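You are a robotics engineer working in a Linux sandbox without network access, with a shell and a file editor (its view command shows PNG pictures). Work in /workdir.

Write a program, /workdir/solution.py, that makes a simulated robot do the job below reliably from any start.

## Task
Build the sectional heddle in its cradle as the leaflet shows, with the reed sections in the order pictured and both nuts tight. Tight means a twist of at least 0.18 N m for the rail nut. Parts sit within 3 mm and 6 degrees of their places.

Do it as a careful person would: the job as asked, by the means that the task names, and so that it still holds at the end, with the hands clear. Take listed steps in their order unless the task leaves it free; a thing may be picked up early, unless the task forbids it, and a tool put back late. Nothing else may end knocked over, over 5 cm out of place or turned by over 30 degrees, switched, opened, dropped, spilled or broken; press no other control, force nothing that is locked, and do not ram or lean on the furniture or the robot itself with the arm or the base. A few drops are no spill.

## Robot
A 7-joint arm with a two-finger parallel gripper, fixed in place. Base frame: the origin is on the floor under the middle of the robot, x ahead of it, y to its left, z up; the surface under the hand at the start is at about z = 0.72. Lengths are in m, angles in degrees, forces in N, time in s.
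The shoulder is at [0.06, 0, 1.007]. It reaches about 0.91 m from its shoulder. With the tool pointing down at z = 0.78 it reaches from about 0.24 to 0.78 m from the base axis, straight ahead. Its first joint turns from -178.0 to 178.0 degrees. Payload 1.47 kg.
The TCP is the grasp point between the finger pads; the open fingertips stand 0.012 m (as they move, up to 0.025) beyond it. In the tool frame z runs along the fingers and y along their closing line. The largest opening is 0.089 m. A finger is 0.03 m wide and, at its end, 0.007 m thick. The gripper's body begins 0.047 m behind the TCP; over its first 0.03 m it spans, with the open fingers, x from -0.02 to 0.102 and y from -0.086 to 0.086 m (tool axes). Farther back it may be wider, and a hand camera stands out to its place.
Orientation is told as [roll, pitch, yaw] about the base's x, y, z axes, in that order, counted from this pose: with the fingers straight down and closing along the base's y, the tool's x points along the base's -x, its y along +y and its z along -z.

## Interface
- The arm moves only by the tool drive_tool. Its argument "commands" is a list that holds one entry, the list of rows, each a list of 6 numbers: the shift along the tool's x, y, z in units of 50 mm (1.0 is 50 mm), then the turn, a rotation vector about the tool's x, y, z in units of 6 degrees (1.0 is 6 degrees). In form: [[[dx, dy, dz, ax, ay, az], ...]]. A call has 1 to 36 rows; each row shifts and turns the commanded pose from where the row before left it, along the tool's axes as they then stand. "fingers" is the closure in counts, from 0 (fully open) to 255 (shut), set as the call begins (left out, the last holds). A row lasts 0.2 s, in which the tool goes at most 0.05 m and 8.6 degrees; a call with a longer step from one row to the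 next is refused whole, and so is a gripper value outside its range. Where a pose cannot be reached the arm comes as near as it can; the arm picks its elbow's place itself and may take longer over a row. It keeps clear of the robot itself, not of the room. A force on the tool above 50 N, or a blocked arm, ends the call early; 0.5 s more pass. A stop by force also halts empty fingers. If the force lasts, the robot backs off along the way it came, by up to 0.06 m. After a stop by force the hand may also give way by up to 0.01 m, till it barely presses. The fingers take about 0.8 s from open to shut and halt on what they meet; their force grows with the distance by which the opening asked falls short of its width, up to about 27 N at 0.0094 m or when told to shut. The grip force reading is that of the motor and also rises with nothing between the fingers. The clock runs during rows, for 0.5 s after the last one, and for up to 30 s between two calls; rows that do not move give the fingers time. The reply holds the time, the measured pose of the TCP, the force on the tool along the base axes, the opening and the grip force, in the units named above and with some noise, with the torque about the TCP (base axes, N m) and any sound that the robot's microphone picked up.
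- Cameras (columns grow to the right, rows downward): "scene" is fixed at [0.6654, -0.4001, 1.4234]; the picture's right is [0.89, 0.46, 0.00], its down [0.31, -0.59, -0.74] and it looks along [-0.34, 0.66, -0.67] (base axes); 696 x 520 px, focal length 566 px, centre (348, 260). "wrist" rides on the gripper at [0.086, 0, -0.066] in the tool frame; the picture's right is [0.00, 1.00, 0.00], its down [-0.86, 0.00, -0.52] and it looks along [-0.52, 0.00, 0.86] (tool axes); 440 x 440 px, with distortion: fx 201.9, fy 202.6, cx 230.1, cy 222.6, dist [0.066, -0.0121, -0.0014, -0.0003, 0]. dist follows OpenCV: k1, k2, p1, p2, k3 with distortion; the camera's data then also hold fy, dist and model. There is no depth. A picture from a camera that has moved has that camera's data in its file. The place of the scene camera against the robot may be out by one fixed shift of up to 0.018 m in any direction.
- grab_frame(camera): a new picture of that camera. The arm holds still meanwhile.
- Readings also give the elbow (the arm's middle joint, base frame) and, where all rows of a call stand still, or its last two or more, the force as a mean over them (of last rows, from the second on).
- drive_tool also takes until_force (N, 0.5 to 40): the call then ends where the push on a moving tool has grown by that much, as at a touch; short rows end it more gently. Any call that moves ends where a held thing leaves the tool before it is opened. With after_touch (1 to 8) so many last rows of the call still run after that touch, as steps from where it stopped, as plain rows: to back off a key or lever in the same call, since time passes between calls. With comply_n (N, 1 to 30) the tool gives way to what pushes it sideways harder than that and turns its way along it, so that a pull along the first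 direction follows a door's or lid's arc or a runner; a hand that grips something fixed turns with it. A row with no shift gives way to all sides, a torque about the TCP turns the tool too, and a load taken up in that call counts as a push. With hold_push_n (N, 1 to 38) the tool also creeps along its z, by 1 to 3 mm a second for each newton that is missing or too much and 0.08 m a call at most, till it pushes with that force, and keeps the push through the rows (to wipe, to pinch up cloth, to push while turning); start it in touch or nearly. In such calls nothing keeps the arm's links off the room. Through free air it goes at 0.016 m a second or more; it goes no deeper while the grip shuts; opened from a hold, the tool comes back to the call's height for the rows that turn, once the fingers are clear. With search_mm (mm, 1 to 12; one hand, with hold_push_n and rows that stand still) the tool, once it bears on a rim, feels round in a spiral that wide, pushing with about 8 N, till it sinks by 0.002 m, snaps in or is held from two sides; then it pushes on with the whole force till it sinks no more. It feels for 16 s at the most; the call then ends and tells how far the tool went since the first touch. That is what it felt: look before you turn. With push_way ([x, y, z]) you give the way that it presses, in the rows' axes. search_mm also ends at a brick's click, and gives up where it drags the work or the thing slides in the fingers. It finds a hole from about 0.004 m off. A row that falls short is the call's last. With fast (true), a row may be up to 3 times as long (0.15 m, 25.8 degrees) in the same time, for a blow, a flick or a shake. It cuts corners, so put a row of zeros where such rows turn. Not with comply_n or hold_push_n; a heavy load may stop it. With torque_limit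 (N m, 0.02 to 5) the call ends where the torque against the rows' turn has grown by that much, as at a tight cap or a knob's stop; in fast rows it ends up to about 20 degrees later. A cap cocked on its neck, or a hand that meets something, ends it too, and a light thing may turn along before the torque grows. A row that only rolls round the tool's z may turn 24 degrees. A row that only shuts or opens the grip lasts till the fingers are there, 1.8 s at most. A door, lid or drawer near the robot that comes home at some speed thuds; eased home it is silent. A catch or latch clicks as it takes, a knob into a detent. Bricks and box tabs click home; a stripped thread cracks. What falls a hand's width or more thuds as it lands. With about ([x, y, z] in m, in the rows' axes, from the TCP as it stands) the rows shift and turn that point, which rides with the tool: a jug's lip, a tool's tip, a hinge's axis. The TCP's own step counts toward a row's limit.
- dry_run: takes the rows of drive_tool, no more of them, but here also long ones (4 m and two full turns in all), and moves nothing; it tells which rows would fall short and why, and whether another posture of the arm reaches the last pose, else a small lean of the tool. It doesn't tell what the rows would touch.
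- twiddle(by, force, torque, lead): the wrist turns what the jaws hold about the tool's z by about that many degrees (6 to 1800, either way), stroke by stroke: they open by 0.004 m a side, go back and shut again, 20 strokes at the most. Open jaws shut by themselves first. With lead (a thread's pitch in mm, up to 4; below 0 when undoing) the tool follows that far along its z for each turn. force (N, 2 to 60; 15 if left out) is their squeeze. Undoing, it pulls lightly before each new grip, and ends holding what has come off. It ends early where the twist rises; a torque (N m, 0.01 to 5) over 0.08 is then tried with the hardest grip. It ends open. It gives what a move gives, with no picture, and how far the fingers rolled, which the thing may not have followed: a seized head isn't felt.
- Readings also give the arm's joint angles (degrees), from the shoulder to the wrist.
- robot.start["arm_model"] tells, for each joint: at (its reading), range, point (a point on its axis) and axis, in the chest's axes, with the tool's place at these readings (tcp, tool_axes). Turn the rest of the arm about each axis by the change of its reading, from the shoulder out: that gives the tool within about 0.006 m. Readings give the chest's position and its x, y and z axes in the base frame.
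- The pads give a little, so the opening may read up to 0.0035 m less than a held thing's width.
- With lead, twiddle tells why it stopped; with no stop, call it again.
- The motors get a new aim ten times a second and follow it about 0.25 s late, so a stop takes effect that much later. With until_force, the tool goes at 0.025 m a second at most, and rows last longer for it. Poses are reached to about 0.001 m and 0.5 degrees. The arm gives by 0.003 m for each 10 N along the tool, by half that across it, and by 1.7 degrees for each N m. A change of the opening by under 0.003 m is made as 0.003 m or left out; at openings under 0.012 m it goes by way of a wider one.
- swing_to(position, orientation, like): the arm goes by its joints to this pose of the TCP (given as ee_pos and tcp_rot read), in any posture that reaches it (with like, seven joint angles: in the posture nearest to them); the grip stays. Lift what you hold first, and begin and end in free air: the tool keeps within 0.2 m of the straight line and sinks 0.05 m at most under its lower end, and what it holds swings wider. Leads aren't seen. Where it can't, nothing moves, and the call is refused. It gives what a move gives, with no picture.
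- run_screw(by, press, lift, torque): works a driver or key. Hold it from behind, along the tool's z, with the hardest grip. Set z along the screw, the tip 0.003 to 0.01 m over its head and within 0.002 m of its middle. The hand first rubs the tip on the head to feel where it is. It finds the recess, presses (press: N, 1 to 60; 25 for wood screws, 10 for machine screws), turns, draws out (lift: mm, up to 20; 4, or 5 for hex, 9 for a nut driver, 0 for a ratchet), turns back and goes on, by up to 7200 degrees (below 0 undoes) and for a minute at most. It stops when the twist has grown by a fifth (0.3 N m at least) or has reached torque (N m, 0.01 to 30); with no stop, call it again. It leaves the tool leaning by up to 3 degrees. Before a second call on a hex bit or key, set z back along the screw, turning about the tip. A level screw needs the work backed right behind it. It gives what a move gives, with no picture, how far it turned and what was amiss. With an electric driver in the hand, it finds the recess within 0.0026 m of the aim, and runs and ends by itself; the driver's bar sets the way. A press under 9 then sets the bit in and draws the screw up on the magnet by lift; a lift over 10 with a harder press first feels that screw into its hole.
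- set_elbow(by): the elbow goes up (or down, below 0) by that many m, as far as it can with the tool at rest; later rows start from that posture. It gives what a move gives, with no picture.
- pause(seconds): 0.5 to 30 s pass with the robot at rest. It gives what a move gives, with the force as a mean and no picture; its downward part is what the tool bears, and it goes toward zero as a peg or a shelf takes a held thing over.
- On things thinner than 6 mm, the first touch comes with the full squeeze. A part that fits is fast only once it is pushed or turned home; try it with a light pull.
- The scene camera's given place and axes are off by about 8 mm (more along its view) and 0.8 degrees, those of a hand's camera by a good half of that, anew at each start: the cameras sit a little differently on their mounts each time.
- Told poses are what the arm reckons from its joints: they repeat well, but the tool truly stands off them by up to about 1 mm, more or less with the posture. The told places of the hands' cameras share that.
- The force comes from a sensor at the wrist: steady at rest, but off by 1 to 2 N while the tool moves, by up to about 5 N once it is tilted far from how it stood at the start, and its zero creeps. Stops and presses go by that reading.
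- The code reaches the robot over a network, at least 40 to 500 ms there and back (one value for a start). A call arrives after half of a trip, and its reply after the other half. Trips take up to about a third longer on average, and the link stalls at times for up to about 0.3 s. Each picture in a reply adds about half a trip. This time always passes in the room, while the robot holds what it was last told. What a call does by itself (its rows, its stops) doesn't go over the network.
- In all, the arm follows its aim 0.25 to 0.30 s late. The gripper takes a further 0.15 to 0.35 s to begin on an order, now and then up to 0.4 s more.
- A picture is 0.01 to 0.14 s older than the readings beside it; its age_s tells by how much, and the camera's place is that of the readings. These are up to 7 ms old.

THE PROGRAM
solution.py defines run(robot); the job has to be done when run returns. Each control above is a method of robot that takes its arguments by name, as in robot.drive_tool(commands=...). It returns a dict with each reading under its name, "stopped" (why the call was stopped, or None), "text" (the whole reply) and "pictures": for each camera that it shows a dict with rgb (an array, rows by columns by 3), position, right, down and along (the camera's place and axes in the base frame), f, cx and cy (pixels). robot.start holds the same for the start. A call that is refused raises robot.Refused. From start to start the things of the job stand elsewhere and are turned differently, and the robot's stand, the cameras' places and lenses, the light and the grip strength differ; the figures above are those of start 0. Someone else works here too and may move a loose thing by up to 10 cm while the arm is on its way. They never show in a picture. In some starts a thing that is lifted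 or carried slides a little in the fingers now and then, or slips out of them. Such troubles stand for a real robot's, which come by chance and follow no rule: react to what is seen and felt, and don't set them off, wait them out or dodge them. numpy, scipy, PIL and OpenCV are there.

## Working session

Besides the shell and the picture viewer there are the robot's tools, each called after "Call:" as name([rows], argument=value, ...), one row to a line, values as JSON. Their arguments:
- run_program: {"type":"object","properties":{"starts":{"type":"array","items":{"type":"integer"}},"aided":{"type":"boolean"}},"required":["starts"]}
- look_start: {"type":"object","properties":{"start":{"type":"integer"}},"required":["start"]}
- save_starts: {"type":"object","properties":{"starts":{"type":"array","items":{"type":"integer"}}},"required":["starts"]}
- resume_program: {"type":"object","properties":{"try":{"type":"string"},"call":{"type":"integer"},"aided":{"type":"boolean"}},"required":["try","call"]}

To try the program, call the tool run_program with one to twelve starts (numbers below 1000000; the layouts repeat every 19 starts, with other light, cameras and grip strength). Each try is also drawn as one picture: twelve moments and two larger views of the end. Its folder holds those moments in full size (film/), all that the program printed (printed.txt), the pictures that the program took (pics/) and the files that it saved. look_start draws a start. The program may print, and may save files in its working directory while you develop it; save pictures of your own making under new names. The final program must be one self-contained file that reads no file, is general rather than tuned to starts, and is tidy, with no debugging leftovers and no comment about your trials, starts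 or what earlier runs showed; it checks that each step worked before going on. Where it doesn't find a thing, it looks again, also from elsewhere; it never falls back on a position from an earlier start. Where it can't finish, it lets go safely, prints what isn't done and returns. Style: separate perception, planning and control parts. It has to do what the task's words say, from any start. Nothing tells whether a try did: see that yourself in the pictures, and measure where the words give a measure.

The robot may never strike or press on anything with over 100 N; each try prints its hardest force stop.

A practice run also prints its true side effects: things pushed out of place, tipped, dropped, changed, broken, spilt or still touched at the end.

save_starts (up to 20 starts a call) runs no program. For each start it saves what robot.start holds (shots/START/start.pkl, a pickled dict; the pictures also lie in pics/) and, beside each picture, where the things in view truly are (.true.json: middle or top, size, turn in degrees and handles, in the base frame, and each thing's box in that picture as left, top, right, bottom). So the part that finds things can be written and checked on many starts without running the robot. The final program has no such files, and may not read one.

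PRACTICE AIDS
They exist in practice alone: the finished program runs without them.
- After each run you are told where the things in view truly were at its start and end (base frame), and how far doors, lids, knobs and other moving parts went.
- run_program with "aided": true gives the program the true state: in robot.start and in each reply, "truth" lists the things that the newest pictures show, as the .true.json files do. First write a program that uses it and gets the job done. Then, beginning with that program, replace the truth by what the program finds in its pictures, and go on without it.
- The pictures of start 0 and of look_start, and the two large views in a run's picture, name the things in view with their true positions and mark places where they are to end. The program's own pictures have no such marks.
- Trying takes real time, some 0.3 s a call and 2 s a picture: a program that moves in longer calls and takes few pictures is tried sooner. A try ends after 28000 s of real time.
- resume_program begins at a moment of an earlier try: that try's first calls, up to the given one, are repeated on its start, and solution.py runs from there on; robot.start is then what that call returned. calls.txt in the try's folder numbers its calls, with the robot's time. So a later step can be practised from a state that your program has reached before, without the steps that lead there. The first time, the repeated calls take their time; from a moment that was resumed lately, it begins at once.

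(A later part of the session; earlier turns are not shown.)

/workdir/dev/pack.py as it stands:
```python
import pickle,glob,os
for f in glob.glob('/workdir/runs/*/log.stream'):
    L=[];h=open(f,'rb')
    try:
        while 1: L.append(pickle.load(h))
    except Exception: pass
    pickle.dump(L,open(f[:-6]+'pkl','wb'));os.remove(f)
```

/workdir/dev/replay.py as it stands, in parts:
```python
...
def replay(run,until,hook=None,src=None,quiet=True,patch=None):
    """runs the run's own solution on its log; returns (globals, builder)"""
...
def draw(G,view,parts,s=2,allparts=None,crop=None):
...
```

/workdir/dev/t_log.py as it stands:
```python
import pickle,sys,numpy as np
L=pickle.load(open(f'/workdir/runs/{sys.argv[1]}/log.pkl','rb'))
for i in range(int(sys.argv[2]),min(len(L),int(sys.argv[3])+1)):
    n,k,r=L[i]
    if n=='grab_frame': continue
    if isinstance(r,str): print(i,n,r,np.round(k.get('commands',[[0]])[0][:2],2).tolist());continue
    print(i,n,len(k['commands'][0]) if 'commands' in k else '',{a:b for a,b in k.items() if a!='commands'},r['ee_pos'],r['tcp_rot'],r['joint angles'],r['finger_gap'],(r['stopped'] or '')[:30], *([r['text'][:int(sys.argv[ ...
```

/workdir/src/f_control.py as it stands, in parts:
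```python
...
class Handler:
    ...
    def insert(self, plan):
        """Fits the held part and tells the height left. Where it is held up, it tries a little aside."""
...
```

Call:
run_program(starts=[82,83,84,85,86,87,88,89])

```text
start 82: the program ran to its end; ended at 965 s after 366 calls; force stops 0; side effects: none; picture: runs/039_start82/film.png
truly, at the start (base frame, m): studded rail middle [0.529, 0.128, 0.789], turned -89.0 degrees; blue reed section middle [0.475, 0.385, 0.775], turned -90.0 degrees; white reed section middle [0.55, -0.145, 0.775], turned -90.0 degrees; yellow reed section middle [0.325, 0.385, 0.775], turned -90.0 degrees; yellow reed section middle [0.4, -0.145, 0.775], turned -90.0 degrees; white reed section middle [0.55, 0.385, 0.775], turned -90.0 degrees; blue reed section middle [0.325, -0.145, 0.775], turned -90.0 degrees; end post middle [0.49, 0.49, 0.759], turned -90.0 degrees; end post middle [0.49, -0.25, 0.759], turned -90.0 degrees; grooved rail middle [0.376, 0.152, 0.731], turned -90.0 degrees; rail nut middle [0.396, 0.447, 0.726], turned -88.0 degrees; rail nut middle [0.326, -0.227, 0.726], turned 24.0 degrees; red reed section middle [0.475, -0.145, 0.775], turned -90.0 degrees; heddle cradle middle [0.46, 0.12, 0.73], turned -90.0 degrees; sectional heddle leaflet middle [0.704, 0.12, 0.853], turned -90.0 degrees
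truly, at the end (base frame, m): studded rail middle [0.46, 0.119, 0.797], turned -90.0 degrees; blue reed section middle [0.46, 0.234, 0.791], turned -90.0 degrees; white reed section middle [0.46, 0.05, 0.791], turned -90.0 degrees; yellow reed section middle [0.46, 0.142, 0.791], turned -90.0 degrees; yellow reed section middle [0.46, 0.096, 0.791], turned -90.0 degrees; white reed section middle [0.46, 0.188, 0.791], turned -90.0 degrees; blue reed section middle [0.46, 0.004, 0.791], turned -90.0 degrees; end post middle [0.461, 0.273, 0.793], turned -90.0 degrees; end post middle [0.461, -0.035, 0.793], turned -87.0 degrees; grooved rail middle [0.461, 0.119, 0.843], turned -90.0 degrees; rail nut middle [0.46, 0.273, 0.86], turned -126.0 degrees; rail nut middle [0.46, -0.035, 0.86], turned 29.0 degrees; red reed section middle [0.4, 0.385, 0.775], turned -90.0 degrees; heddle cradle middle [0.46, 0.12, 0.73], turned -90.0 degrees; sectional heddle leaflet middle [0.704, 0.12, 0.853], turned -90.0 degrees; red reed section middle [0.475, -0.145, 0.775], turned -90.0 degrees
The heddle is built and tight.
cpu 44 calls 367 peak MB 221

start 83: the program ran to its end; ended at 1040 s after 452 calls; force stops 0; side effects: none; picture: runs/039_start83/film.png
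truly, at the start (base frame, m): studded rail middle [0.505, 0.338, 0.789], turned -49.0 degrees; blue reed section middle [0.24, 0.502, 0.775], turned -45.0 degrees; white reed section middle [0.668, 0.181, 0.775], turned -45.0 degrees; yellow reed section middle [0.134, 0.396, 0.775], turned -45.0 degrees; yellow reed section middle [0.562, 0.074, 0.775], turned -45.0 degrees; white reed section middle [0.293, 0.555, 0.775], turned -45.0 degrees; blue reed section middle [0.509, 0.021, 0.775], turned -45.0 degrees; end post middle [0.177, 0.587, 0.759], turned -45.0 degrees; end post middle [0.7, 0.064, 0.759], turned -45.0 degrees; grooved rail middle [0.301, 0.205, 0.731], turned -51.0 degrees; rail nut middle [0.362, 0.249, 0.726], turned -122.0 degrees; rail nut middle [0.723, -0.004, 0.726], turned 64.0 degrees; red reed section middle [0.615, 0.128, 0.775], turned -45.0 degrees; heddle cradle middle [0.417, 0.304, 0.73], turned -45.0 degrees
truly, at the end (base frame, m): studded rail middle [0.417, 0.305, 0.797], turned -45.0 degrees; blue reed section middle [0.336, 0.386, 0.791], turned -45.0 degrees; white reed section middle [0.465, 0.256, 0.791], turned -45.0 degrees; yellow reed section middle [0.4, 0.321, 0.791], turned -45.0 degrees; yellow reed section middle [0.433, 0.288, 0.791], turned -45.0 degrees; white reed section middle [0.368, 0.354, 0.791], turned -45.0 degrees; blue reed section middle [0.498, 0.223, 0.791], turned -45.0 degrees; end post middle [0.308, 0.414, 0.793], turned -47.0 degrees; end post middle [0.525, 0.195, 0.793], turned -46.0 degrees; grooved rail middle [0.417, 0.304, 0.843], turned -45.0 degrees; rail nut middle [0.308, 0.414, 0.86], turned -175.0 degrees; rail nut middle [0.525, 0.195, 0.86], turned 67.0 degrees; red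 reed section middle [0.187, 0.449, 0.775], turned -45.0 degrees; heddle cradle middle [0.417, 0.304, 0.73], turned -45.0 degrees; sectional heddle leaflet middle [0.589, 0.477, 0.853], turned -45.0 degrees; red reed section middle [0.615, 0.128, 0.775], turned -45.0 degrees
Setback: the part is not in the fingers. | The heddle is built and tight.
cpu 91 calls 453 peak MB 378

start 84: the program ran to its end; ended at 2030 s after 743 calls; force stops 0; side effects: none; picture: runs/039_start84/film.png
truly, at the start (base frame, m): studded rail middle [0.54, -0.086, 0.789], turned -87.0 degrees; blue reed section middle [0.475, 0.185, 0.775], turned -90.0 degrees; white reed section middle [0.55, -0.345, 0.775], turned -90.0 degrees; yellow reed section middle [0.325, 0.185, 0.775], turned -90.0 degrees; yellow reed section middle [0.4, -0.345, 0.775], turned -90.0 degrees; white reed section middle [0.55, 0.185, 0.775], turned -90.0 degrees; blue reed section middle [0.325, -0.345, 0.775], turned -90.0 degrees; end post middle [0.49, 0.29, 0.759], turned -90.0 degrees; end post middle [0.49, -0.45, 0.759], turned -90.0 degrees; grooved rail middle [0.31, -0.111, 0.731], turned -86.0 degrees; rail nut middle [0.34, 0.267, 0.726], turned -160.0 degrees; rail nut middle [0.486, -0.51, 0.726], turned -72.0 degrees; heddle cradle middle [0.46, -0.08, 0.73], turned -90.0 degrees; sectional heddle leaflet middle [0.704, -0.08, 0.853], turned -90.0 degrees; red reed section middle [0.4, 0.185, 0.775], turned -90.0 degrees; red reed section middle [0.475, -0.345, 0.775], turned -90.0 degrees
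truly, at the end (base frame, m): studded rail middle [0.46, -0.079, 0.797], turned -90.0 degrees; blue reed section middle [0.46, 0.035, 0.791], turned -90.0 degrees; white reed section middle [0.46, -0.148, 0.791], turned -90.0 degrees; yellow reed section middle [0.46, -0.056, 0.791], turned -90.0 degrees; yellow reed section middle [0.46, -0.102, 0.791], turned -90.0 degrees; white reed section middle [0.46, -0.01, 0.791], turned -90.0 degrees; blue reed section middle [0.46, -0.194, 0.791], turned 90.0 degrees; end post middle [0.46, 0.075, 0.793], turned -90.0 degrees; end post middle [0.49, -0.45, 0.759], turned -90.0 degrees; grooved rail middle [0.31, -0.111, 0.731], turned -86.0 degrees; rail nut middle [0.34, 0.267, 0.726], turned -160.0 degrees; rail nut middle [0.486, -0.51, 0.726], turned -72.0 degrees; red reed section middle [0.4, 0.185, 0.775], turned -90.0 degrees; heddle cradle middle [0.46, -0.08, 0.73], turned -90.0 degrees; sectional heddle leaflet middle [0.704, -0.08, 0.853], turned -90.0 degrees
Setback: no way was found to bring the studded rail to its place. | Setback: not found: studded rail. | Setback: not found: studded rail. | Setback: not found: studded rail. | Setback: no way was found to bring the studded rail to its place. | Setback: the studded rail is not where it was. | Setback: not found: studded rail. | Setback: not found: studded rail. | Setback: not found: studded rail. | Setback: no way was found to bring the studded rail to its place. | Setback: the studded rail is not where it was. | Setback: not found: studded rail. | Setback: not found: studded rail. | Setback: not found: studded rail. | Setback: no way was found to bring the studded rail to its place. | Setback: no way was found to bring the studded rail to its place. | Not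 done: studded rail, post, grooved rail, nut, nut
cpu 1221 calls 744 peak MB 391

start 85: the program ran to its end; ended at 904 s after 376 calls; force stops 0; side effects: none; picture: runs/039_start85/film.png
truly, at the start (base frame, m): studded rail middle [0.412, 0.502, 0.789], turned -41.0 degrees; blue reed section middle [0.169, 0.644, 0.775], turned -45.0 degrees; white reed section middle [0.597, 0.322, 0.775], turned -45.0 degrees; yellow reed section middle [0.063, 0.537, 0.775], turned -45.0 degrees; yellow reed section middle [0.491, 0.216, 0.775], turned -45.0 degrees; white reed section middle [0.222, 0.697, 0.775], turned -45.0 degrees; blue reed section middle [0.438, 0.163, 0.775], turned -45.0 degrees; end post middle [0.106, 0.728, 0.759], turned -45.0 degrees; end post middle [0.629, 0.205, 0.759], turned -45.0 degrees; grooved rail middle [0.273, 0.395, 0.731], turned -39.0 degrees; rail nut middle [0.223, 0.352, 0.726], turned -18.0 degrees; rail nut middle [0.575, 0.105, 0.726], turned 15.0 degrees; red reed section middle [0.544, 0.269, 0.775], turned -45.0 degrees; heddle cradle middle [0.346, 0.446, 0.73], turned -45.0 degrees; sectional heddle leaflet middle [0.524, 0.608, 0.853], turned -45.0 degrees
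truly, at the end (base frame, m): studded rail middle [0.346, 0.446, 0.797], turned -45.0 degrees; blue reed section middle [0.265, 0.527, 0.791], turned -45.0 degrees; white reed section middle [0.394, 0.397, 0.791], turned -45.0 degrees; yellow reed section middle [0.33, 0.462, 0.791], turned -45.0 degrees; yellow reed section middle [0.362, 0.43, 0.791], turned -45.0 degrees; white reed section middle [0.297, 0.495, 0.791], turned -45.0 degrees; blue reed section middle [0.427, 0.364, 0.791], turned -45.0 degrees; end post middle [0.237, 0.555, 0.793], turned -39.0 degrees; end post middle [0.454, 0.337, 0.793], turned -46.0 degrees; grooved rail middle [0.345, 0.446, 0.843], turned -45.0 degrees; rail nut middle [0.237, 0.555, 0.86], turned -30.0 degrees; rail nut middle [0.455, 0.337, 0.86], turned 7.0 degrees; red reed section middle [0.116, 0.59, 0.775], turned -45.0 degrees; heddle cradle middle [0.346, 0.446, 0.73], turned -45.0 degrees; sectional heddle leaflet middle [0.524, 0.608, 0.853], turned -45.0 degrees; red reed section middle [0.544, 0.269, 0.775], turned -45.0 degrees
The heddle is built and tight.
cpu 45 calls 377 peak MB 221

start 86: the program ran to its end; ended at 1266 s after 457 calls; force stops 0; side effects: none; picture: runs/039_start86/film.png
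truly, at the start (base frame, m): studded rail middle [0.42, 0.506, 0.789], turned -44.0 degrees; blue reed section middle [0.205, 0.608, 0.775], turned -45.0 degrees; white reed section middle [0.633, 0.287, 0.775], turned -45.0 degrees; yellow reed section middle [0.099, 0.502, 0.775], turned -45.0 degrees; yellow reed section middle [0.527, 0.181, 0.775], turned -45.0 degrees; white reed section middle [0.258, 0.661, 0.775], turned -45.0 degrees; blue reed section middle [0.474, 0.127, 0.775], turned -45.0 degrees; end post middle [0.141, 0.693, 0.759], turned -45.0 degrees; end post middle [0.665, 0.17, 0.759], turned -45.0 degrees; grooved rail middle [0.307, 0.36, 0.731], turned -40.0 degrees; rail nut middle [0.032, 0.586, 0.726], turned -126.0 degrees; rail nut middle [0.701, 0.151, 0.726], turned 42.0 degrees; heddle cradle middle [0.382, 0.41, 0.73], turned -45.0 degrees; red reed section middle [0.152, 0.555, 0.775], turned -45.0 degrees
truly, at the end (base frame, m): studded rail middle [0.381, 0.411, 0.797], turned -45.0 degrees; blue reed section middle [0.3, 0.492, 0.791], turned -45.0 degrees; white reed section middle [0.43, 0.362, 0.791], turned -45.0 degrees; yellow reed section middle [0.365, 0.427, 0.791], turned -45.0 degrees; yellow reed section middle [0.397, 0.394, 0.791], turned -45.0 degrees; white reed section middle [0.333, 0.46, 0.791], turned -45.0 degrees; blue reed section middle [0.462, 0.329, 0.791], turned -45.0 degrees; end post middle [0.272, 0.519, 0.793], turned -44.0 degrees; end post middle [0.49, 0.301, 0.793], turned -45.0 degrees; grooved rail middle [0.381, 0.41, 0.843], turned -45.0 degrees; rail nut middle [0.273, 0.52, 0.86], turned -142.0 degrees; red reed section middle [0.152, 0.555, 0.775], turned -45.0 degrees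; heddle cradle middle [0.382, 0.41, 0.73], turned -45.0 degrees; sectional heddle leaflet middle [0.554, 0.583, 0.853], turned -45.0 degrees; red reed section middle [0.58, 0.234, 0.775], turned -45.0 degrees
The heddle is built and tight.
cpu 46 calls 458 peak MB 221

start 87: the program ran to its end; ended at 1029 s after 392 calls; force stops 0; side effects: none; picture: runs/039_start87/film.png
truly, at the start (base frame, m): studded rail middle [0.321, 0.534, 0.789], turned -43.0 degrees; blue reed section middle [0.099, 0.644, 0.775], turned -45.0 degrees; white reed section middle [0.527, 0.322, 0.775], turned -45.0 degrees; yellow reed section middle [-0.007, 0.537, 0.775], turned -45.0 degrees; yellow reed section middle [0.421, 0.216, 0.775], turned -45.0 degrees; white reed section middle [0.152, 0.697, 0.775], turned -45.0 degrees; blue reed section middle [0.368, 0.163, 0.775], turned -45.0 degrees; end post middle [0.035, 0.728, 0.759], turned -45.0 degrees; end post middle [0.559, 0.205, 0.759], turned -45.0 degrees; grooved rail middle [0.213, 0.328, 0.731], turned -43.0 degrees; rail nut middle [0.026, 0.463, 0.726], turned -138.0 degrees; rail nut middle [0.508, 0.131, 0.726], turned -134.0 degrees; heddle cradle middle [0.276, 0.446, 0.73], turned -45.0 degrees; red reed section middle [0.474, 0.269, 0.775], turned -45.0 degrees; red reed section middle [0.046, 0.59, 0.775], turned -45.0 degrees; sectional heddle leaflet middle [0.44, 0.622, 0.853], turned -46.0 degrees
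truly, at the end (base frame, m): studded rail middle [0.276, 0.445, 0.797], turned -45.0 degrees; blue reed section middle [0.195, 0.527, 0.791], turned -45.0 degrees; white reed section middle [0.325, 0.396, 0.791], turned -45.0 degrees; yellow reed section middle [0.26, 0.462, 0.791], turned -45.0 degrees; yellow reed section middle [0.292, 0.429, 0.791], turned -45.0 degrees; white reed section middle [0.227, 0.494, 0.791], turned -45.0 degrees; blue reed section middle [0.357, 0.364, 0.791], turned -45.0 degrees; end post middle [0.168, 0.555, 0.793], turned -46.0 degrees; end post middle [0.384, 0.336, 0.793], turned -46.0 degrees; grooved rail middle [0.276, 0.445, 0.843], turned -45.0 degrees; rail nut middle [0.167, 0.555, 0.86], turned -157.0 degrees; rail nut middle [0.384, 0.336, 0.86], turned -143.0 degrees; red reed section middle [0.046, 0.59, 0.775], turned -45.0 degrees; heddle cradle middle [0.276, 0.446, 0.73], turned -45.0 degrees; sectional heddle leaflet middle [0.44, 0.622, 0.853], turned -46.0 degrees; red reed section middle [0.474, 0.269, 0.775], turned -45.0 degrees
The heddle is built and tight.
cpu 45 calls 393 peak MB 221

start 88: the program ran to its end; ended at 986 s after 406 calls; force stops 0; side effects: none; picture: runs/039_start88/film.png
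truly, at the start (base frame, m): studded rail middle [0.542, -0.012, 0.789], turned -94.0 degrees; blue reed section middle [0.475, 0.235, 0.775], turned -90.0 degrees; white reed section middle [0.55, -0.295, 0.775], turned -90.0 degrees; yellow reed section middle [0.325, 0.235, 0.775], turned -90.0 degrees; yellow reed section middle [0.4, -0.295, 0.775], turned -90.0 degrees; white reed section middle [0.55, 0.235, 0.775], turned -90.0 degrees; blue reed section middle [0.325, -0.295, 0.775], turned -90.0 degrees; end post middle [0.49, 0.34, 0.759], turned -90.0 degrees; end post middle [0.49, -0.4, 0.759], turned -90.0 degrees; grooved rail middle [0.373, -0.069, 0.731], turned -91.0 degrees; rail nut middle [0.306, 0.141, 0.726], turned 170.0 degrees; rail nut middle [0.321, -0.386, 0.726], turned -120.0 degrees; red reed section middle [0.475, -0.295, 0.775], turned -90.0 degrees; heddle cradle middle [0.46, -0.03, 0.73], turned -90.0 degrees; sectional heddle leaflet middle [0.704, -0.03, 0.853], turned -90.0 degrees
truly, at the end (base frame, m): studded rail middle [0.46, -0.031, 0.797], turned -90.0 degrees; blue reed section middle [0.46, 0.084, 0.791], turned -90.0 degrees; white reed section middle [0.46, -0.1, 0.791], turned -90.0 degrees; yellow reed section middle [0.46, -0.008, 0.791], turned -90.0 degrees; yellow reed section middle [0.46, -0.054, 0.791], turned -90.0 degrees; white reed section middle [0.46, 0.038, 0.791], turned -90.0 degrees; blue reed section middle [0.459, -0.146, 0.791], turned -90.0 degrees; end post middle [0.46, 0.123, 0.793], turned -90.0 degrees; end post middle [0.46, -0.185, 0.793], turned -88.0 degrees; grooved rail middle [0.46, -0.031, 0.843], turned -90.0 degrees; rail nut middle [0.461, 0.123, 0.86], turned 131.0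 degrees; rail nut middle [0.46, -0.185, 0.86], turned -120.0 degrees; red reed section middle [0.4, 0.235, 0.775], turned -90.0 degrees; heddle cradle middle [0.46, -0.03, 0.73], turned -90.0 degrees; sectional heddle leaflet middle [0.704, -0.03, 0.853], turned -90.0 degrees
The heddle is built and tight.
cpu 46 calls 407 peak MB 223

start 89: the program ran to its end; ended at 1110 s after 445 calls; force stops 0; side effects: none; picture: runs/039_start89/film.png
truly, at the start (base frame, m): studded rail middle [0.424, 0.521, 0.789], turned -46.0 degrees; blue reed section middle [0.205, 0.608, 0.775], turned -45.0 degrees; white reed section middle [0.633, 0.287, 0.775], turned -45.0 degrees; yellow reed section middle [0.099, 0.502, 0.775], turned -45.0 degrees; yellow reed section middle [0.527, 0.181, 0.775], turned -45.0 degrees; white reed section middle [0.258, 0.661, 0.775], turned -45.0 degrees; blue reed section middle [0.474, 0.127, 0.775], turned -45.0 degrees; end post middle [0.141, 0.693, 0.759], turned -45.0 degrees; end post middle [0.665, 0.17, 0.759], turned -45.0 degrees; grooved rail middle [0.299, 0.324, 0.731], turned -34.0 degrees; rail nut middle [0.162, 0.738, 0.726], turned -8.0 degrees; rail nut middle [0.583, 0.026, 0.726], turned -22.0 degrees; heddle cradle middle [0.382, 0.41, 0.73], turned -45.0 degrees; red reed section middle [0.152, 0.555, 0.775], turned -45.0 degrees; red reed section middle [0.58, 0.234, 0.775], turned -45.0 degrees
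truly, at the end (base frame, m): studded rail middle [0.381, 0.411, 0.797], turned -45.0 degrees; blue reed section middle [0.3, 0.492, 0.791], turned -45.0 degrees; white reed section middle [0.43, 0.362, 0.791], turned -45.0 degrees; yellow reed section middle [0.365, 0.427, 0.791], turned -45.0 degrees; yellow reed section middle [0.397, 0.395, 0.791], turned -45.0 degrees; white reed section middle [0.332, 0.46, 0.791], turned -45.0 degrees; blue reed section middle [0.462, 0.329, 0.791], turned -45.0 degrees; end post middle [0.273, 0.52, 0.793], turned -46.0 degrees; end post middle [0.49, 0.302, 0.793], turned -46.0 degrees; grooved rail middle [0.381, 0.411, 0.843], turned -45.0 degrees; rail nut middle [0.273, 0.52, 0.86], turned 55.0 degrees; rail nut middle [0.49, 0.302, 0.86], turned -92.0 degrees; red reed section middle [0.152, 0.555, 0.775], turned -45.0 degrees; heddle cradle middle [0.382, 0.41, 0.73], turned -45.0 degrees; sectional heddle leaflet middle [0.554, 0.583, 0.853], turned -45.0 degrees; red reed section middle [0.58, 0.234, 0.775], turned -45.0 degrees
Setback: the part is not in the fingers. | The heddle is built and tight.
cpu 54 calls 446 peak MB 221
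```

```bash
cd /workdir; python3 dev/pack.py; cut -c1-400 runs/039_start84/out.txt | grep -v "elbow\|confirm \(red\|rack\|nut\|post\|.* reed\|cradle\)" | sed -n 1,14p; echo ...; grep -n "Setback\|^[a-z ]* [0-9.]* [0-9]*$\|fallen\|grip " runs/039_start84/out.txt | cut -c1-150
```

```text
leaflet 0.14325471702975312 82 88
survey 31 [ 0.22  6.13 -0.99  0.08  0.14  0.31]
[('cradle', 0, 0, 0, 0.84), ('studded rail', 6, 80, 0, 0.92), ('grooved rail', 31, -150, 0, 0.94), ('leaflet', 0, 143, 0, 0.0), ('blue reed', 265, -135, 2, 0.71, 5, -47), ('red reed', 265, 15, 3, 0.69, 65, 57), ('rack', 265, -22, 0, 0.79), ('rack', -265, -23, 0, 0.68), ('post', -370, 30, 0, 0.94), ('post', 370, 30, 0, 0.82), ('nut', 430, 26, -1, 0.85), ('nut', -347, -120, -1, 0.73), ('yellow reed'
studded rail 70.7 31
   grip studded rail 3 0 0 [ 0.    0.   31.42] to [ 0.    0.01  8.07 -0.05 -0.01 -0.  ]
   confirm studded rail 0.95 [ 0.15 -0.37 -0.02  0.   -0.04  0.06] 
   closed 0.0259 [ 0.03 -0.6   0.    0.04 -0.24  0.22]
   hold [0. 0. 0.]  [-0.03  0.82  0.83] [-0.06  0.11 -0.02 -0.07 -0.   -0.04]
   hold [0. 0. 0.]  [-0.03  0.83  0.84] [-0.05  0.12 -0.02 -0.12 -0.01 -0.06]
   hold [0. 0. 0.]  [-0.03  0.83  0.81] [-0.08  0.15 -0.02 -0.04 -0.01 -0.07]
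   hold [0. 0. 0.]  [-0.03  0.83  0.82] [-0.08  0.13 -0.02 -0.05 -0.   -0.06]
   miss [ 0.26 -0.22 -0.17  0.18 -0.06  0.11]
   rim [0.04 0.03 0.01] [ 0.  -0.2 -2.1]
   rim [ 0.04  0.07 -0.  ] [-0.1  0.1 -2.1]
...
10:studded rail 70.7 31
11:   grip studded rail 3 0 0 [ 0.    0.   31.42] to [ 0.    0.01  8.07 -0.05 -0.01 -0.  ]
32:blue reed 131.3 56
33:   grip blue reed 1 180 0 [  0.     0.   107.16] to [115.31  -0.15  19.05  -0.05   0.01   0.02]
55:white reed 181.0 81
56:   grip white reed -180 180 0 [  0.     0.   107.16] to [69.33 -0.4  19.07 -0.04 -0.01  0.08]
81:yellow reed 228.1 108
82:   grip yellow reed -180 180 0 [  0.     0.   107.16] to [22.72 -0.37 19.08 -0.03 -0.01  0.03]
107:yellow reed 275.9 135
108:   grip yellow reed 180 180 0 [  0.     0.   107.16] to [-23.42  -0.32  19.08  -0.03  -0.     0.1 ]
130:white reed 322.0 160
131:   grip white reed -180 180 0 [  0.     0.   107.16] to [-69.83   0.41  19.1   -0.03   0.01   0.05]
159:blue reed 371.7 189
160:   grip blue reed 180 180 0 [  0.     0.   107.16] to [-115.46   -0.75   19.14   -0.03    0.02    0.14]
179:post 415.6 212
180:   grip post 180 180 0 [ 0.    0.   77.49] to [-154.64   -1.01   34.16   -0.      0.02    0.38]
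215:studded rail 472.9 245
216:Setback: no way was found to bring the studded rail to its place.
250:Setback: not found: studded rail.
276:Setback: not found: studded rail.
293:Setback: not found: studded rail.
316:studded rail 855.2 376
317:Setback: no way was found to bring the studded rail to its place.
336:studded rail 956.2 408
337:fallen [545.23 104.95  48.7   -1.28  79.9  159.52]
342:Setback: the studded rail is not where it was.
363:Setback: not found: studded rail.
384:Setback: not found: studded rail.
403:Setback: not found: studded rail.
424:studded rail 1376.5 543
425:Setback: no way was found to bring the studded rail to its place.
444:studded rail 1477.2 575
445:fallen [536.27 100.2   50.67  -3.94  76.66 156.98]
450:Setback: the studded rail is not where it was.
466:Setback: not found: studded rail.
489:Setback: not found: studded rail.
508:Setback: not found: studded rail.
529:studded rail 1894.7 709
530:Setback: no way was found to bring the studded rail to its place.
551:studded rail 1996.3 742
552:Setback: no way was found to bring the studded rail to its place.
```

View /workdir/runs/039_start84/film.png

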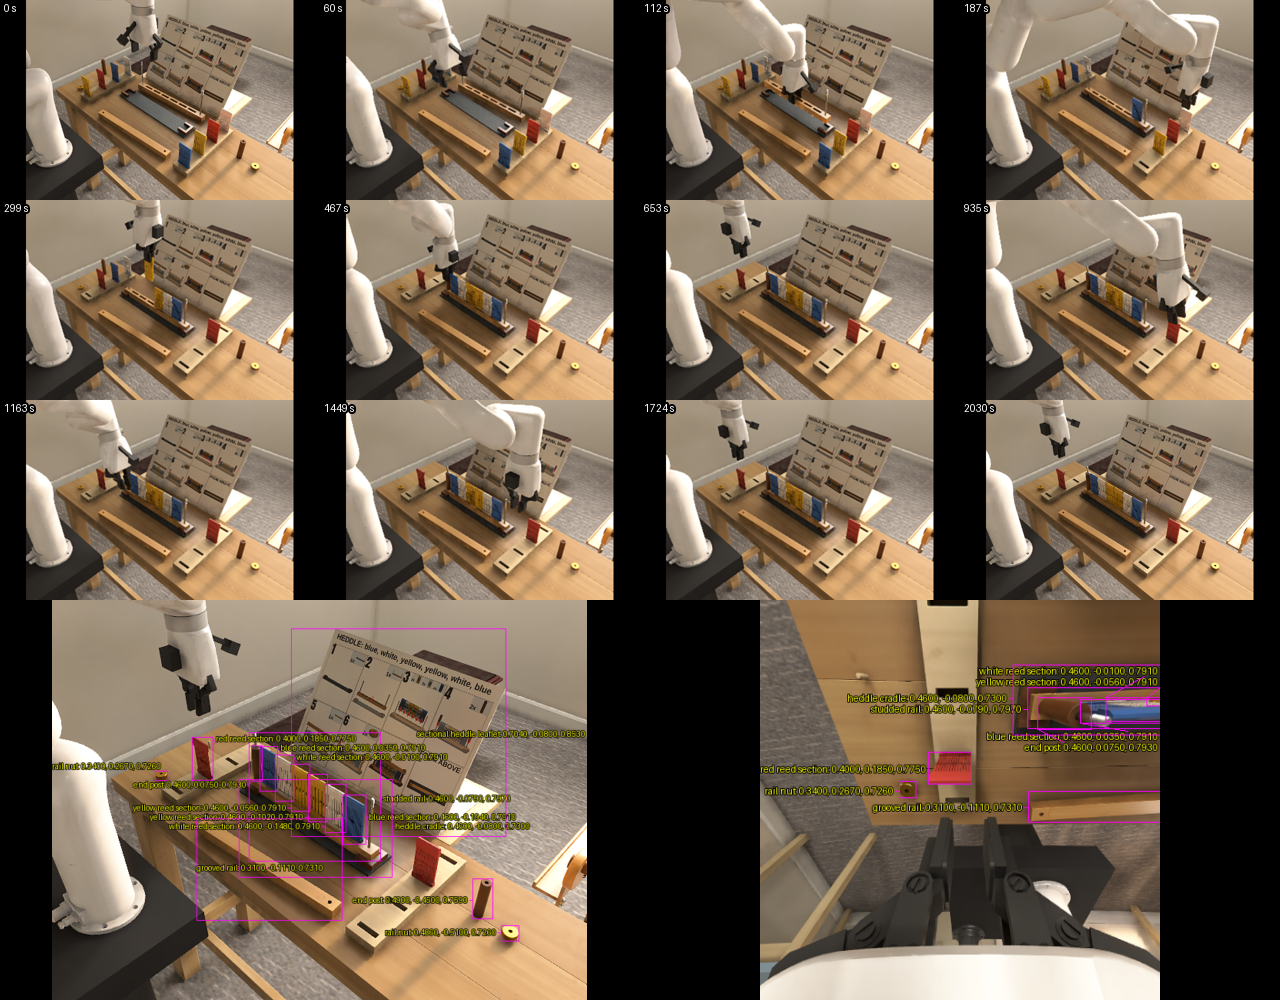

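```bash
cd /workdir && sed -n '24,32p;179,252p' runs/039_start84/out.txt | cut -c1-700 | grep -v elbow; grep "confirm studded" runs/039_start84/out.txt | head -40
```

```text
   rim [0.05 0.04 0.01] [-0.2 -0.1 -2.1]
   rim [ 0.06 -0.01  0.01] [-0.2 -0.4 -2.1]
   hold [0. 0. 0.]  [-0.03  0.82  0.83] [-0.09  0.11 -0.02 -0.06 -0.01 -0.05]
   left [ 0.43 -0.21  4.45  0.15 -0.05  0.1 ] [-0.2, -0.4, -2.1] [0.07, -0.03, 0.0]
   [51] drive_tool stopped: stopped in row 2: the force on the tool changed by as much as was asked; the commanded pose now lies on the row's line, as far along as the tool got F=[-0.1, -0.2, -2.2]
   hold [0. 0. 0.]  [-0.06  0.85  0.86] [-0.13  0.1  -0.01 -0.08 -0.02 -0.07]
   left [ 0.17 -0.38  0.37  0.1  -0.04  0.1 ] [-0.1, -0.2, -2.2] [0.03, -0.01, 0.0]
   shows studded rail 0.9 [ 0.35 -0.24  0.05  0.02 -0.2   0.09] 
blue reed 131.3 56
post 415.6 212
   grip post 180 180 0 [ 0.    0.   77.49] to [-154.64   -1.01   34.16   -0.      0.02    0.38]
   confirm post 0.92 [ 0.43 -0.41 -0.    0.    0.   -0.02] 
   closed 0.0179 [-0.1   0.09  0.32  0.2   0.   -0.04]
   hold [0. 0. 0.]  [-0.07  0.69  0.87] [-0.17 -0.13 -0.01 -0.03 -0.06 -0.  ]
   hold [0. 0. 0.]  [-0.07  0.67  0.88] [-0.09 -0.07 -0.01  0.05 -0.05  0.  ]
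   hold [0. 0. 0.]  [-0.07  0.57  0.71] [-0.11  0.53  0.    0.47 -0.02 -0.  ]
   confirm studded rail 0.87 [-2.8  -0.09  0.    0.    0.   -0.28] 
   hold [0. 0. 0.]  [-0.07  0.58  0.74] [-0.08  0.54 -0.    0.44 -0.03  0.  ]
   confirm studded rail 0.82 [-0.5  -0.17 -0.    0.    0.   -0.04] 
   miss [ 0.5   0.06  0.37  0.31  0.16 -0.14]
   [226] drive_tool stopped: stopped in row 3: the force on the tool changed by as much as was asked; the commanded pose now lies on the row's line, as far along as the tool got F=[-0.4, 0.3, 0.5]
   hold [0. 0. 0.]  [-0.07  0.62  0.76] [-0.05  0.52  0.    0.42 -0.01 -0.  ]
   left [  0.82   0.59 112.66   0.29   0.19  -0.16] [-0.4, 0.3, 0.5] [-0.04, -0.03, 0.0]
   drawn off 0.2 [0.5 0.4 0.2]
   hold [0. 0. 0.]  [-0.07  0.57  0.73] [-0.07  0.57  0.    0.45 -0.02  0.  ]
   confirm studded rail 0.85 [0.5  0.08 0.   0.   0.   0.03] 
   miss [ 0.12  0.47  0.07  0.33  0.18 -0.17]
   [230] drive_tool stopped: stopped in row 4: the force on the tool changed by as much as was asked; the commanded pose now lies on the row's line, as far along as the tool got F=[0.3, 0.4, -0.2]
   hold [0. 0. 0.]  [-0.07  0.61  0.73] [-0.03  0.49  0.    0.33 -0.02  0.  ]
   left [ -0.34   1.47 112.39   0.39   0.09  -0.16] [0.3, 0.4, -0.2] [-0.06, 0.04, 0.0]
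   drawn off -0.2 [-0.3  0.2 -0.2]
   hold [0. 0. 0.]  [-0.08  0.57  0.77] [-0.02  0.46  0.    0.32 -0.02  0.  ]
   confirm studded rail 0.78 [-0.34 -0.    0.    0.   -0.    0.07] 
   miss [-1.06  1.51 -0.1   0.38  0.08 -0.25]
   hold [0. 0. 0.]  [-0.08  0.57  0.74] [-0.04  0.48  0.    0.36 -0.02  0.  ]
   confirm studded rail 0.79 [ 0.34 -0.2  -0.    0.    0.   -0.11] 
   miss [ 0.05 -0.05 -0.11  0.42  0.09 -0.15]
   hold [-0.75  0.    0.  ]  [-0.08  0.56  0.72] [-0.14  0.4  -0.    0.28 -0.06 -0.  ]
   left [  1.6   -0.17 104.97   0.38  -0.74  -0.11] [0.4, -1.4, -0.5] [-0.08, 0.02, 0.01]
   [238] drive_tool stopped: stopped in row 13: the force on the tool changed by as much as was asked; the commanded pose now lies on the row's line, as far along as the tool got F=[0.2, -2.1, -0.8]
   hold [-0.75  0.    0.  ]  [-0.08  0.65  0.81] [ 0.08  0.27  0.    0.26 -0.04 -0.  ]
   left [ 2.93 -0.32 52.16  0.3  -0.64 -0.16] [0.2, -2.1, -0.8] [-0.04, -0.01, 0.0]
   hold [-0.75  0.    0.  ]  [-0.1   0.15  0.61] [ 0.03 -0.14  0.   -0.38  0.02  0.  ]
   left [ 2.5   0.04 -0.87 -0.24 -0.63 -0.19] [-1.6, -3.4, 7.6] [-0.14, 0.08, -0.02]
   shows post 0.95 [1.23 0.17 0.06 0.23 0.42 0.  ] 
studded rail 472.9 245
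Setback: no way was found to bring the studded rail to its place.
245
   confirm cradle 0.83 [ 0.01 -0.04 -0.01 -0.   -0.02  0.03] 
   confirm red reed 0.78 [ 0.03 -0.22 -0.    0.    0.   -0.32] 
   confirm rack 0.85 [ 0.05  0.    0.01 -0.   -0.   -0.03] 
   confirm rack 0.86 [-0.15  0.14 -0.03 -0.    0.01 -0.05] 
   confirm post 0.78 [-0.16 -0.27  0.   -0.   -0.    0.01] 
   confirm nut 0.88 [ 0.1   0.13  0.    0.    0.   -0.  ] 
   confirm nut 0.89 [ 0.16  0.06 -0.    0.   -0.    0.  ] 
   confirm red reed 0.58 [ 0.07  0.01 -0.   -0.01 -0.   -0.07] 
   confirm red reed 0.57 [ 0.44  0.14 -0.   -0.01  0.   -0.04] wide
   confirm blue reed 0.49 [ 0.8  -0.2   0.01 -0.01 -0.   -0.44] 
   confirm blue reed 0.61 [ 2.68 -0.25  0.01 -0.01 -0.   -0.59] wide
   confirm white reed 0.53 [ 0.29 -0.14 -0.01  0.01  0.01  0.29] 
   confirm white reed 0.66 [ 2.25 -0.18 -0.    0.01  0.01  0.19] wide
   confirm yellow reed 0.51 [ 0.4  -0.23  0.01 -0.   -0.    0.09] 
   confirm yellow reed 0.53 [ 0.61 -0.25  0.01 -0.    0.    0.08] wide
   confirm yellow reed 0.53 [ 0.68 -0.2   0.    0.   -0.    0.01] 
   confirm yellow reed 0.68 [ 2.68 -0.21  0.    0.01 -0.    0.1 ] wide
   confirm white reed 0.58 [ 0.73 -0.21  0.01  0.02 -0.    0.07] 
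   confirm white reed 0.63 [ 2.1  -0.17 -0.    0.02  0.    0.47] wide
   confirm blue reed 0.53 [ 1.26 -0.24 -0.    0.02 -0.    0.46] 
   confirm blue reed 0.63 [ 2.94 -0.25 -0.01  0.02  0.    0.4 ] wide
   confirm post 0.68 [ 1.28  0.05  0.   -0.   -0.    0.01] 
survey 278 [ 0.22  6.13 -0.99  0.08  0.14  0.31]
[('cradle', 0, 0, 0, 0.84), ('leaflet', 0, 143, 0, 0.0), ('red reed', 265, 15, 3, 0.69, 65, 57), ('rack', 265, -22, 0, 0.79), ('rack', -265, -22, 0, 0.68), ('post', 370, 30, 0, 0.82), ('nut', 430, 26, -1, 0.85), ('nut', -348, -120, -1, 0.73), ('red reed', -265, -60, 3, 0.59, 81, 58), ('blue reed', 112, 0, 19, 0.71, 5, -47), ('white reed', 66, 0, 19, 0.71, 19, 31), ('yellow reed', 20, 0, 19, 0.73, 12, 65), ('yellow reed', -24, 0, 19, 0.65, 12, 77), ('white reed', -72, 0, 19, 0.65, 2, 19), ('blue reed', -118, 0, 19, 0.68, 4, -46), ('peg', -370, 30, 0, 0.0), ('post', -156, 0, 34, 0.94), ('grooved rail', 30, -150, -1, 0.94)]
Setback: not found: studded rail.
278
   confirm studded rail 0.95 [ 0.15 -0.37 -0.02  0.   -0.04  0.06] 
   confirm studded rail 0.95 [ 0.21 -0.06 -0.    0.   -0.    0.11] 
   confirm studded rail 0.99 [ 0.16  0.04  0.    0.   -0.    0.02] 
   confirm studded rail 0.99 [-0.38 -0.28  0.01  0.   -0.01 -0.06] 
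   confirm studded rail 0.96 [ 0.03 -0.    0.    0.   -0.   -0.  ] 
   confirm studded rail 0.98 [-0.14  0.51  0.   -0.   -0.    0.  ] 
   confirm studded rail 0.96 [-0.1  -0.27  0.01  0.01 -0.   -0.02] 
   confirm studded rail 0.97 [-0.39  0.04  0.    0.    0.   -0.05] 
   confirm studded rail 0.94 [-0.01 -0.14  0.    0.   -0.    0.05] 
   confirm studded rail 0.95 [ 0.03 -0.02  0.    0.    0.   -0.03] 
   confirm studded rail 0.97 [ 0.16  0.52  0.   -0.    0.    0.13] 
   confirm studded rail 0.98 [ 0.02 -0.02  0.   -0.    0.   -0.03] 
   confirm studded rail 0.97 [ 0.03 -0.36  0.    0.    0.   -0.04] 
   confirm studded rail 0.92 [0.05 0.03 0.   0.   0.   0.04] 
   confirm studded rail 0.91 [-0.4  -0.07  0.    0.    0.   -0.03] 
   confirm studded rail 0.94 [ 0.05  0.92  0.    0.    0.   -0.  ] 
   confirm studded rail 0.95 [-0.09 -0.16  0.    0.    0.    0.02] 
   confirm studded rail 0.96 [-0.35 -0.22  0.   -0.    0.01 -0.07] 
   confirm studded rail 0.96 [-0.03  0.21  0.   -0.    0.   -0.  ] 
   confirm studded rail 1.0 [ 0.22 -0.76 -0.    0.    0.    0.07] 
   confirm studded rail 0.99 [ 0.23 -0.02  0.    0.    0.01  0.02] 
   confirm studded rail 0.99 [-0.3   0.1   0.   -0.    0.   -0.04] 
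   confirm studded rail 0.99 [-0.05 -0.01  0.    0.    0.    0.09] 
   confirm studded rail 0.99 [ 0.09 -0.43 -0.    0.    0.   -0.06] 
   confirm studded rail 0.99 [ 0.18  0.18  0.   -0.    0.    0.02] 
   confirm studded rail 0.98 [-0.59  0.32  0.    0.    0.    0.03] 
   confirm studded rail 0.93 [ 0.11 -0.11  0.    0.02  0.    0.1 ] 
   confirm studded rail 0.9 [0.29 0.28 0.   0.   0.   0.11] 
   confirm studded rail 0.87 [-2.8  -0.09  0.    0.    0.   -0.28] 
   confirm studded rail 0.82 [-0.5  -0.17 -0.    0.    0.   -0.04] 
   confirm studded rail 0.85 [0.5  0.08 0.   0.   0.   0.03] 
   confirm studded rail 0.78 [-0.34 -0.    0.    0.   -0.    0.07] 
   confirm studded rail 0.79 [ 0.34 -0.2  -0.    0.    0.   -0.11] 
   confirm studded rail 0.15 [ 0.32  0.15 -0.18 -0.01  0.19  0.14] 
   confirm studded rail 0.12 [ 0.18 -0.17  0.23  0.   -0.12 -0.09] wide
   confirm studded rail 0.05 [ 0.69  0.47 -0.51 -0.02  0.15  0.12] 
   confirm studded rail 0.07 [ 1.83  0.84 -0.83 -0.11  1.03  0.81] wide
```

```bash
cd /workdir && cat dev/replay.py | head -70; cat dev/t_rp.py; python3 dev/t_log.py 039_start84 212 228
```

```text
import pickle,sys,io,contextlib,copy,numpy as np,cv2,os
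class Stop(BaseException): pass
class Replay:
    class Refused(Exception): pass
    def __init__(s,L,until,hook=None): s.L=L;s.i=0;s.start=L[0][2];s.until=until;s.log=[0];s.hook=hook
    def __getattr__(s,name):
        def call(**k):
            if s.hook: s.hook(s.i)
            s.i+=1;s.log.append(0)
            if s.i>s.until or s.i>=len(s.L): raise Stop
            n,kk,r=s.L[s.i]
            assert n==name,(s.i,n,name)
            if isinstance(r,str): raise s.Refused(r)
            return r
        return call
def replay(run,until,hook=None,src=None,quiet=True,patch=None):
    """runs the run's own solution on its log; returns (globals, builder)"""
    code=open(src or f'/workdir/runs/{run}/solution.py').read().split('import pickle as _pk')[0]
    G={'__name__':'sol'};exec(compile(code,src or f'/workdir/runs/{run}/solution.py','exec'),G)
    np.set_printoptions(precision=2,suppress=True,linewidth=220)
    L=pickle.load(open(f'/workdir/runs/{run}/log.pkl','rb'))
    r=Replay(L,until);G['REC']=r
    if patch: patch(G)
    b=G['Builder'](r)
    look=b.arm.look;b.views={}
    def look2(*a,**k):
        v=look(*a,**k);b.views[r.i]=v;return v
    b.arm.look=look2
    r.hook=(lambda i:hook(i,b,G)) if hook else None
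    try:
        with contextlib.redirect_stdout(io.StringIO() if quiet else sys.stdout): b.build()
    except Stop: pass
    return G,b
def draw(G,view,parts,s=2,allparts=None,crop=None):
    im=cv2.resize(view.rgb,None,fx=s,fy=s,interpolation=cv2.INTER_CUBIC)
    for p in parts:
        for o in G['outlines'](p,[view],allparts or parts):
            px,n,_=o.drawn();off,c=o.measure(1.)
            for q,f,k,w in zip(px,off,c,o.weights):
                col=(0,255,0) if abs(f)<.5 and k>2 else (0,200,255) if abs(f)<1 and k>2 else (255,0,255)
                cv2.circle(im,tuple(((q+.5)*s-.5).round().astype(int).tolist()),2 if s>5 else 1 if s>2 else 0,col,-1)
    if crop is not None: im=im[crop[1]*s:crop[3]*s,crop[0]*s:crop[2]*s]
    return im
from replay import *
run=sys.argv[1];crop=[int(a) for a in sys.argv[2].split(',')];idx=[int(a) for a in sys.argv[3:]];ims=[]
L=pickle.load(open(f"/workdir/runs/{run}/log.pkl","rb"));idx=[next(j for j in range(i,len(L)) if L[j][0]=="grab_frame") for i in idx];del L
s=max(1,min(int(1500/min(len(idx),4)/(crop[2]-crop[0])),int(1100/(crop[3]-crop[1]))))
def hook(i,b,G):
    if i in idx:
        ims.append(draw(G,b.views[i],b.bench.parts,s,crop=crop))
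        if b.handler and b.handler.hold: print(i,b.handler.hold.part.name,G["untwist"](b.handler.hold.part.pose@G['TOOL_DOWN'])/G['spreads'](1,1,1,1,1,1),file=sys.stderr)
replay(run,max(idx),hook)
while len(ims)>4 and len(ims)%4: ims.append(ims[0]*0)
cv2.imwrite('/workdir/v/v.png',np.vstack([np.hstack(ims[k:k+4]) for k in range(0,len(ims),4)])[...,::-1])
212 drive_tool 3 {'fingers': 163} [0.4593, 0.0345, 0.8903] [-0.3, -0.6, -89.6] [4.2, -6.8, 1.0, 137.9, -0.6, 49.3, -84.8] 0.0317 
213 drive_tool 16 {} [0.4915, 0.2884, 0.8421] [-0.1, -0.4, -90.1] [20.7, 18.9, 14.0, 115.0, -6.6, 47.1, -51.4] 0.0317 
215 drive_tool 5 {} [0.4908, 0.2881, 0.8321] [-0.4, -0.1, -90.1] [20.5, 19.9, 14.0, 115.4, -6.4, 45.8, -51.7] 0.0317 
216 drive_tool 9 {'until_force': 6} [0.4908, 0.2882, 0.7963] [-0.4, -0.1, -90.1] [21.0, 23.8, 13.3, 116.5, -7.9, 40.9, -50.6] 0.0317 
217 drive_tool 5 {'fingers': 255} [0.4909, 0.2882, 0.7966] [-0.4, -0.1, -90.1] [21.0, 23.8, 13.3, 116.5, -7.9, 40.9, -50.6] 0.0179 
219 drive_tool 9 {} [0.4907, 0.2887, 0.8268] [-0.4, 0.0, -90.1] [20.4, 20.5, 14.1, 115.6, -6.7, 45.0, -51.4] 0.0179 
221 drive_tool 22 {} [0.4604, 0.0721, 0.9624] [-0.3, 0.2, -89.7] [5.8, -11.4, 4.1, 129.8, 1.2, 61.8, -81.0] 0.0179 
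223 drive_tool 5 {} [0.4603, 0.0755, 0.9519] [-0.3, 0.2, -90.2] [6.0, -10.6, 4.4, 130.8, 1.2, 60.1, -80.1] 0.0179 
224 drive_tool 3 {} [0.4604, 0.0754, 0.9481] [-0.3, 0.2, -90.2] [6.0, -10.4, 4.4, 131.3, 1.2, 59.4, -80.1] 0.0179 
226 drive_tool 4 {'until_force': 5} [0.4607, 0.0755, 0.9437] [-0.3, 0.2, -90.2] [6.0, -10.0, 4.4, 131.6, 1.2, 58.7, -80.1] 0.0179 stopped in row 3: the force on
228 drive_tool 4 {} [0.4609, 0.0756, 0.9477] [-0.3, 0.2, -90.2] [6.0, -10.3, 4.4, 131.2, 1.2, 59.3, -80.1] 0.0179 
```

```bash
cd /workdir/dev && python3 t_rp.py 039_start84 120,0,340,330 222 225 231 244
```

```text
222 post [ 0.21  0.53 77.17 -0.47 -0.02  0.  ]
225 post [ 0.18  0.54 77.17 -0.44 -0.03 -0.  ]
231 post [ 0.13  0.49 77.17 -0.33 -0.02 -0.  ]
```

View /workdir/v/v.png

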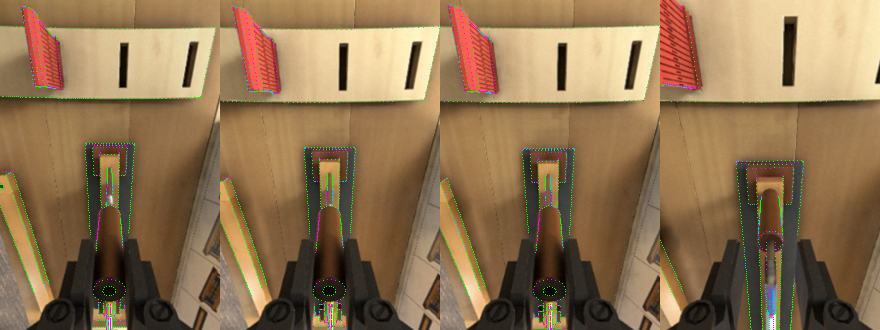

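```bash
cd /workdir/dev && cat > t_z.py <<'E'
from replay import *
run=sys.argv[1];idx=int(sys.argv[2]);crop=[int(a) for a in sys.argv[3].split(',')];ims=[]
def hook(i,b,G):
    if i==idx-1: hook.before=copy.deepcopy([(p.pose) for p in b.bench.parts])
    if i==idx:
        v=b.views[i];P=b.bench.parts
        R=[p for p in P if p.name in('studded rail','cradle')]
        ims.append(draw(G,v,[],8,crop=crop));ims.append(draw(G,v,R,8,P,crop=crop))
        now=[p.pose for p in P]
        for p,q in zip(P,hook.before):
            if not p.held: p.pose=q
        ims.insert(1,draw(G,v,R,8,P,crop=crop))
replay(run,idx,hook)
cv2.imwrite('/workdir/v/v.png',np.hstack(ims)[...,::-1])
E
python3 t_z.py 039_start84 222 200,135,262,225
```

```text
(no output)
```

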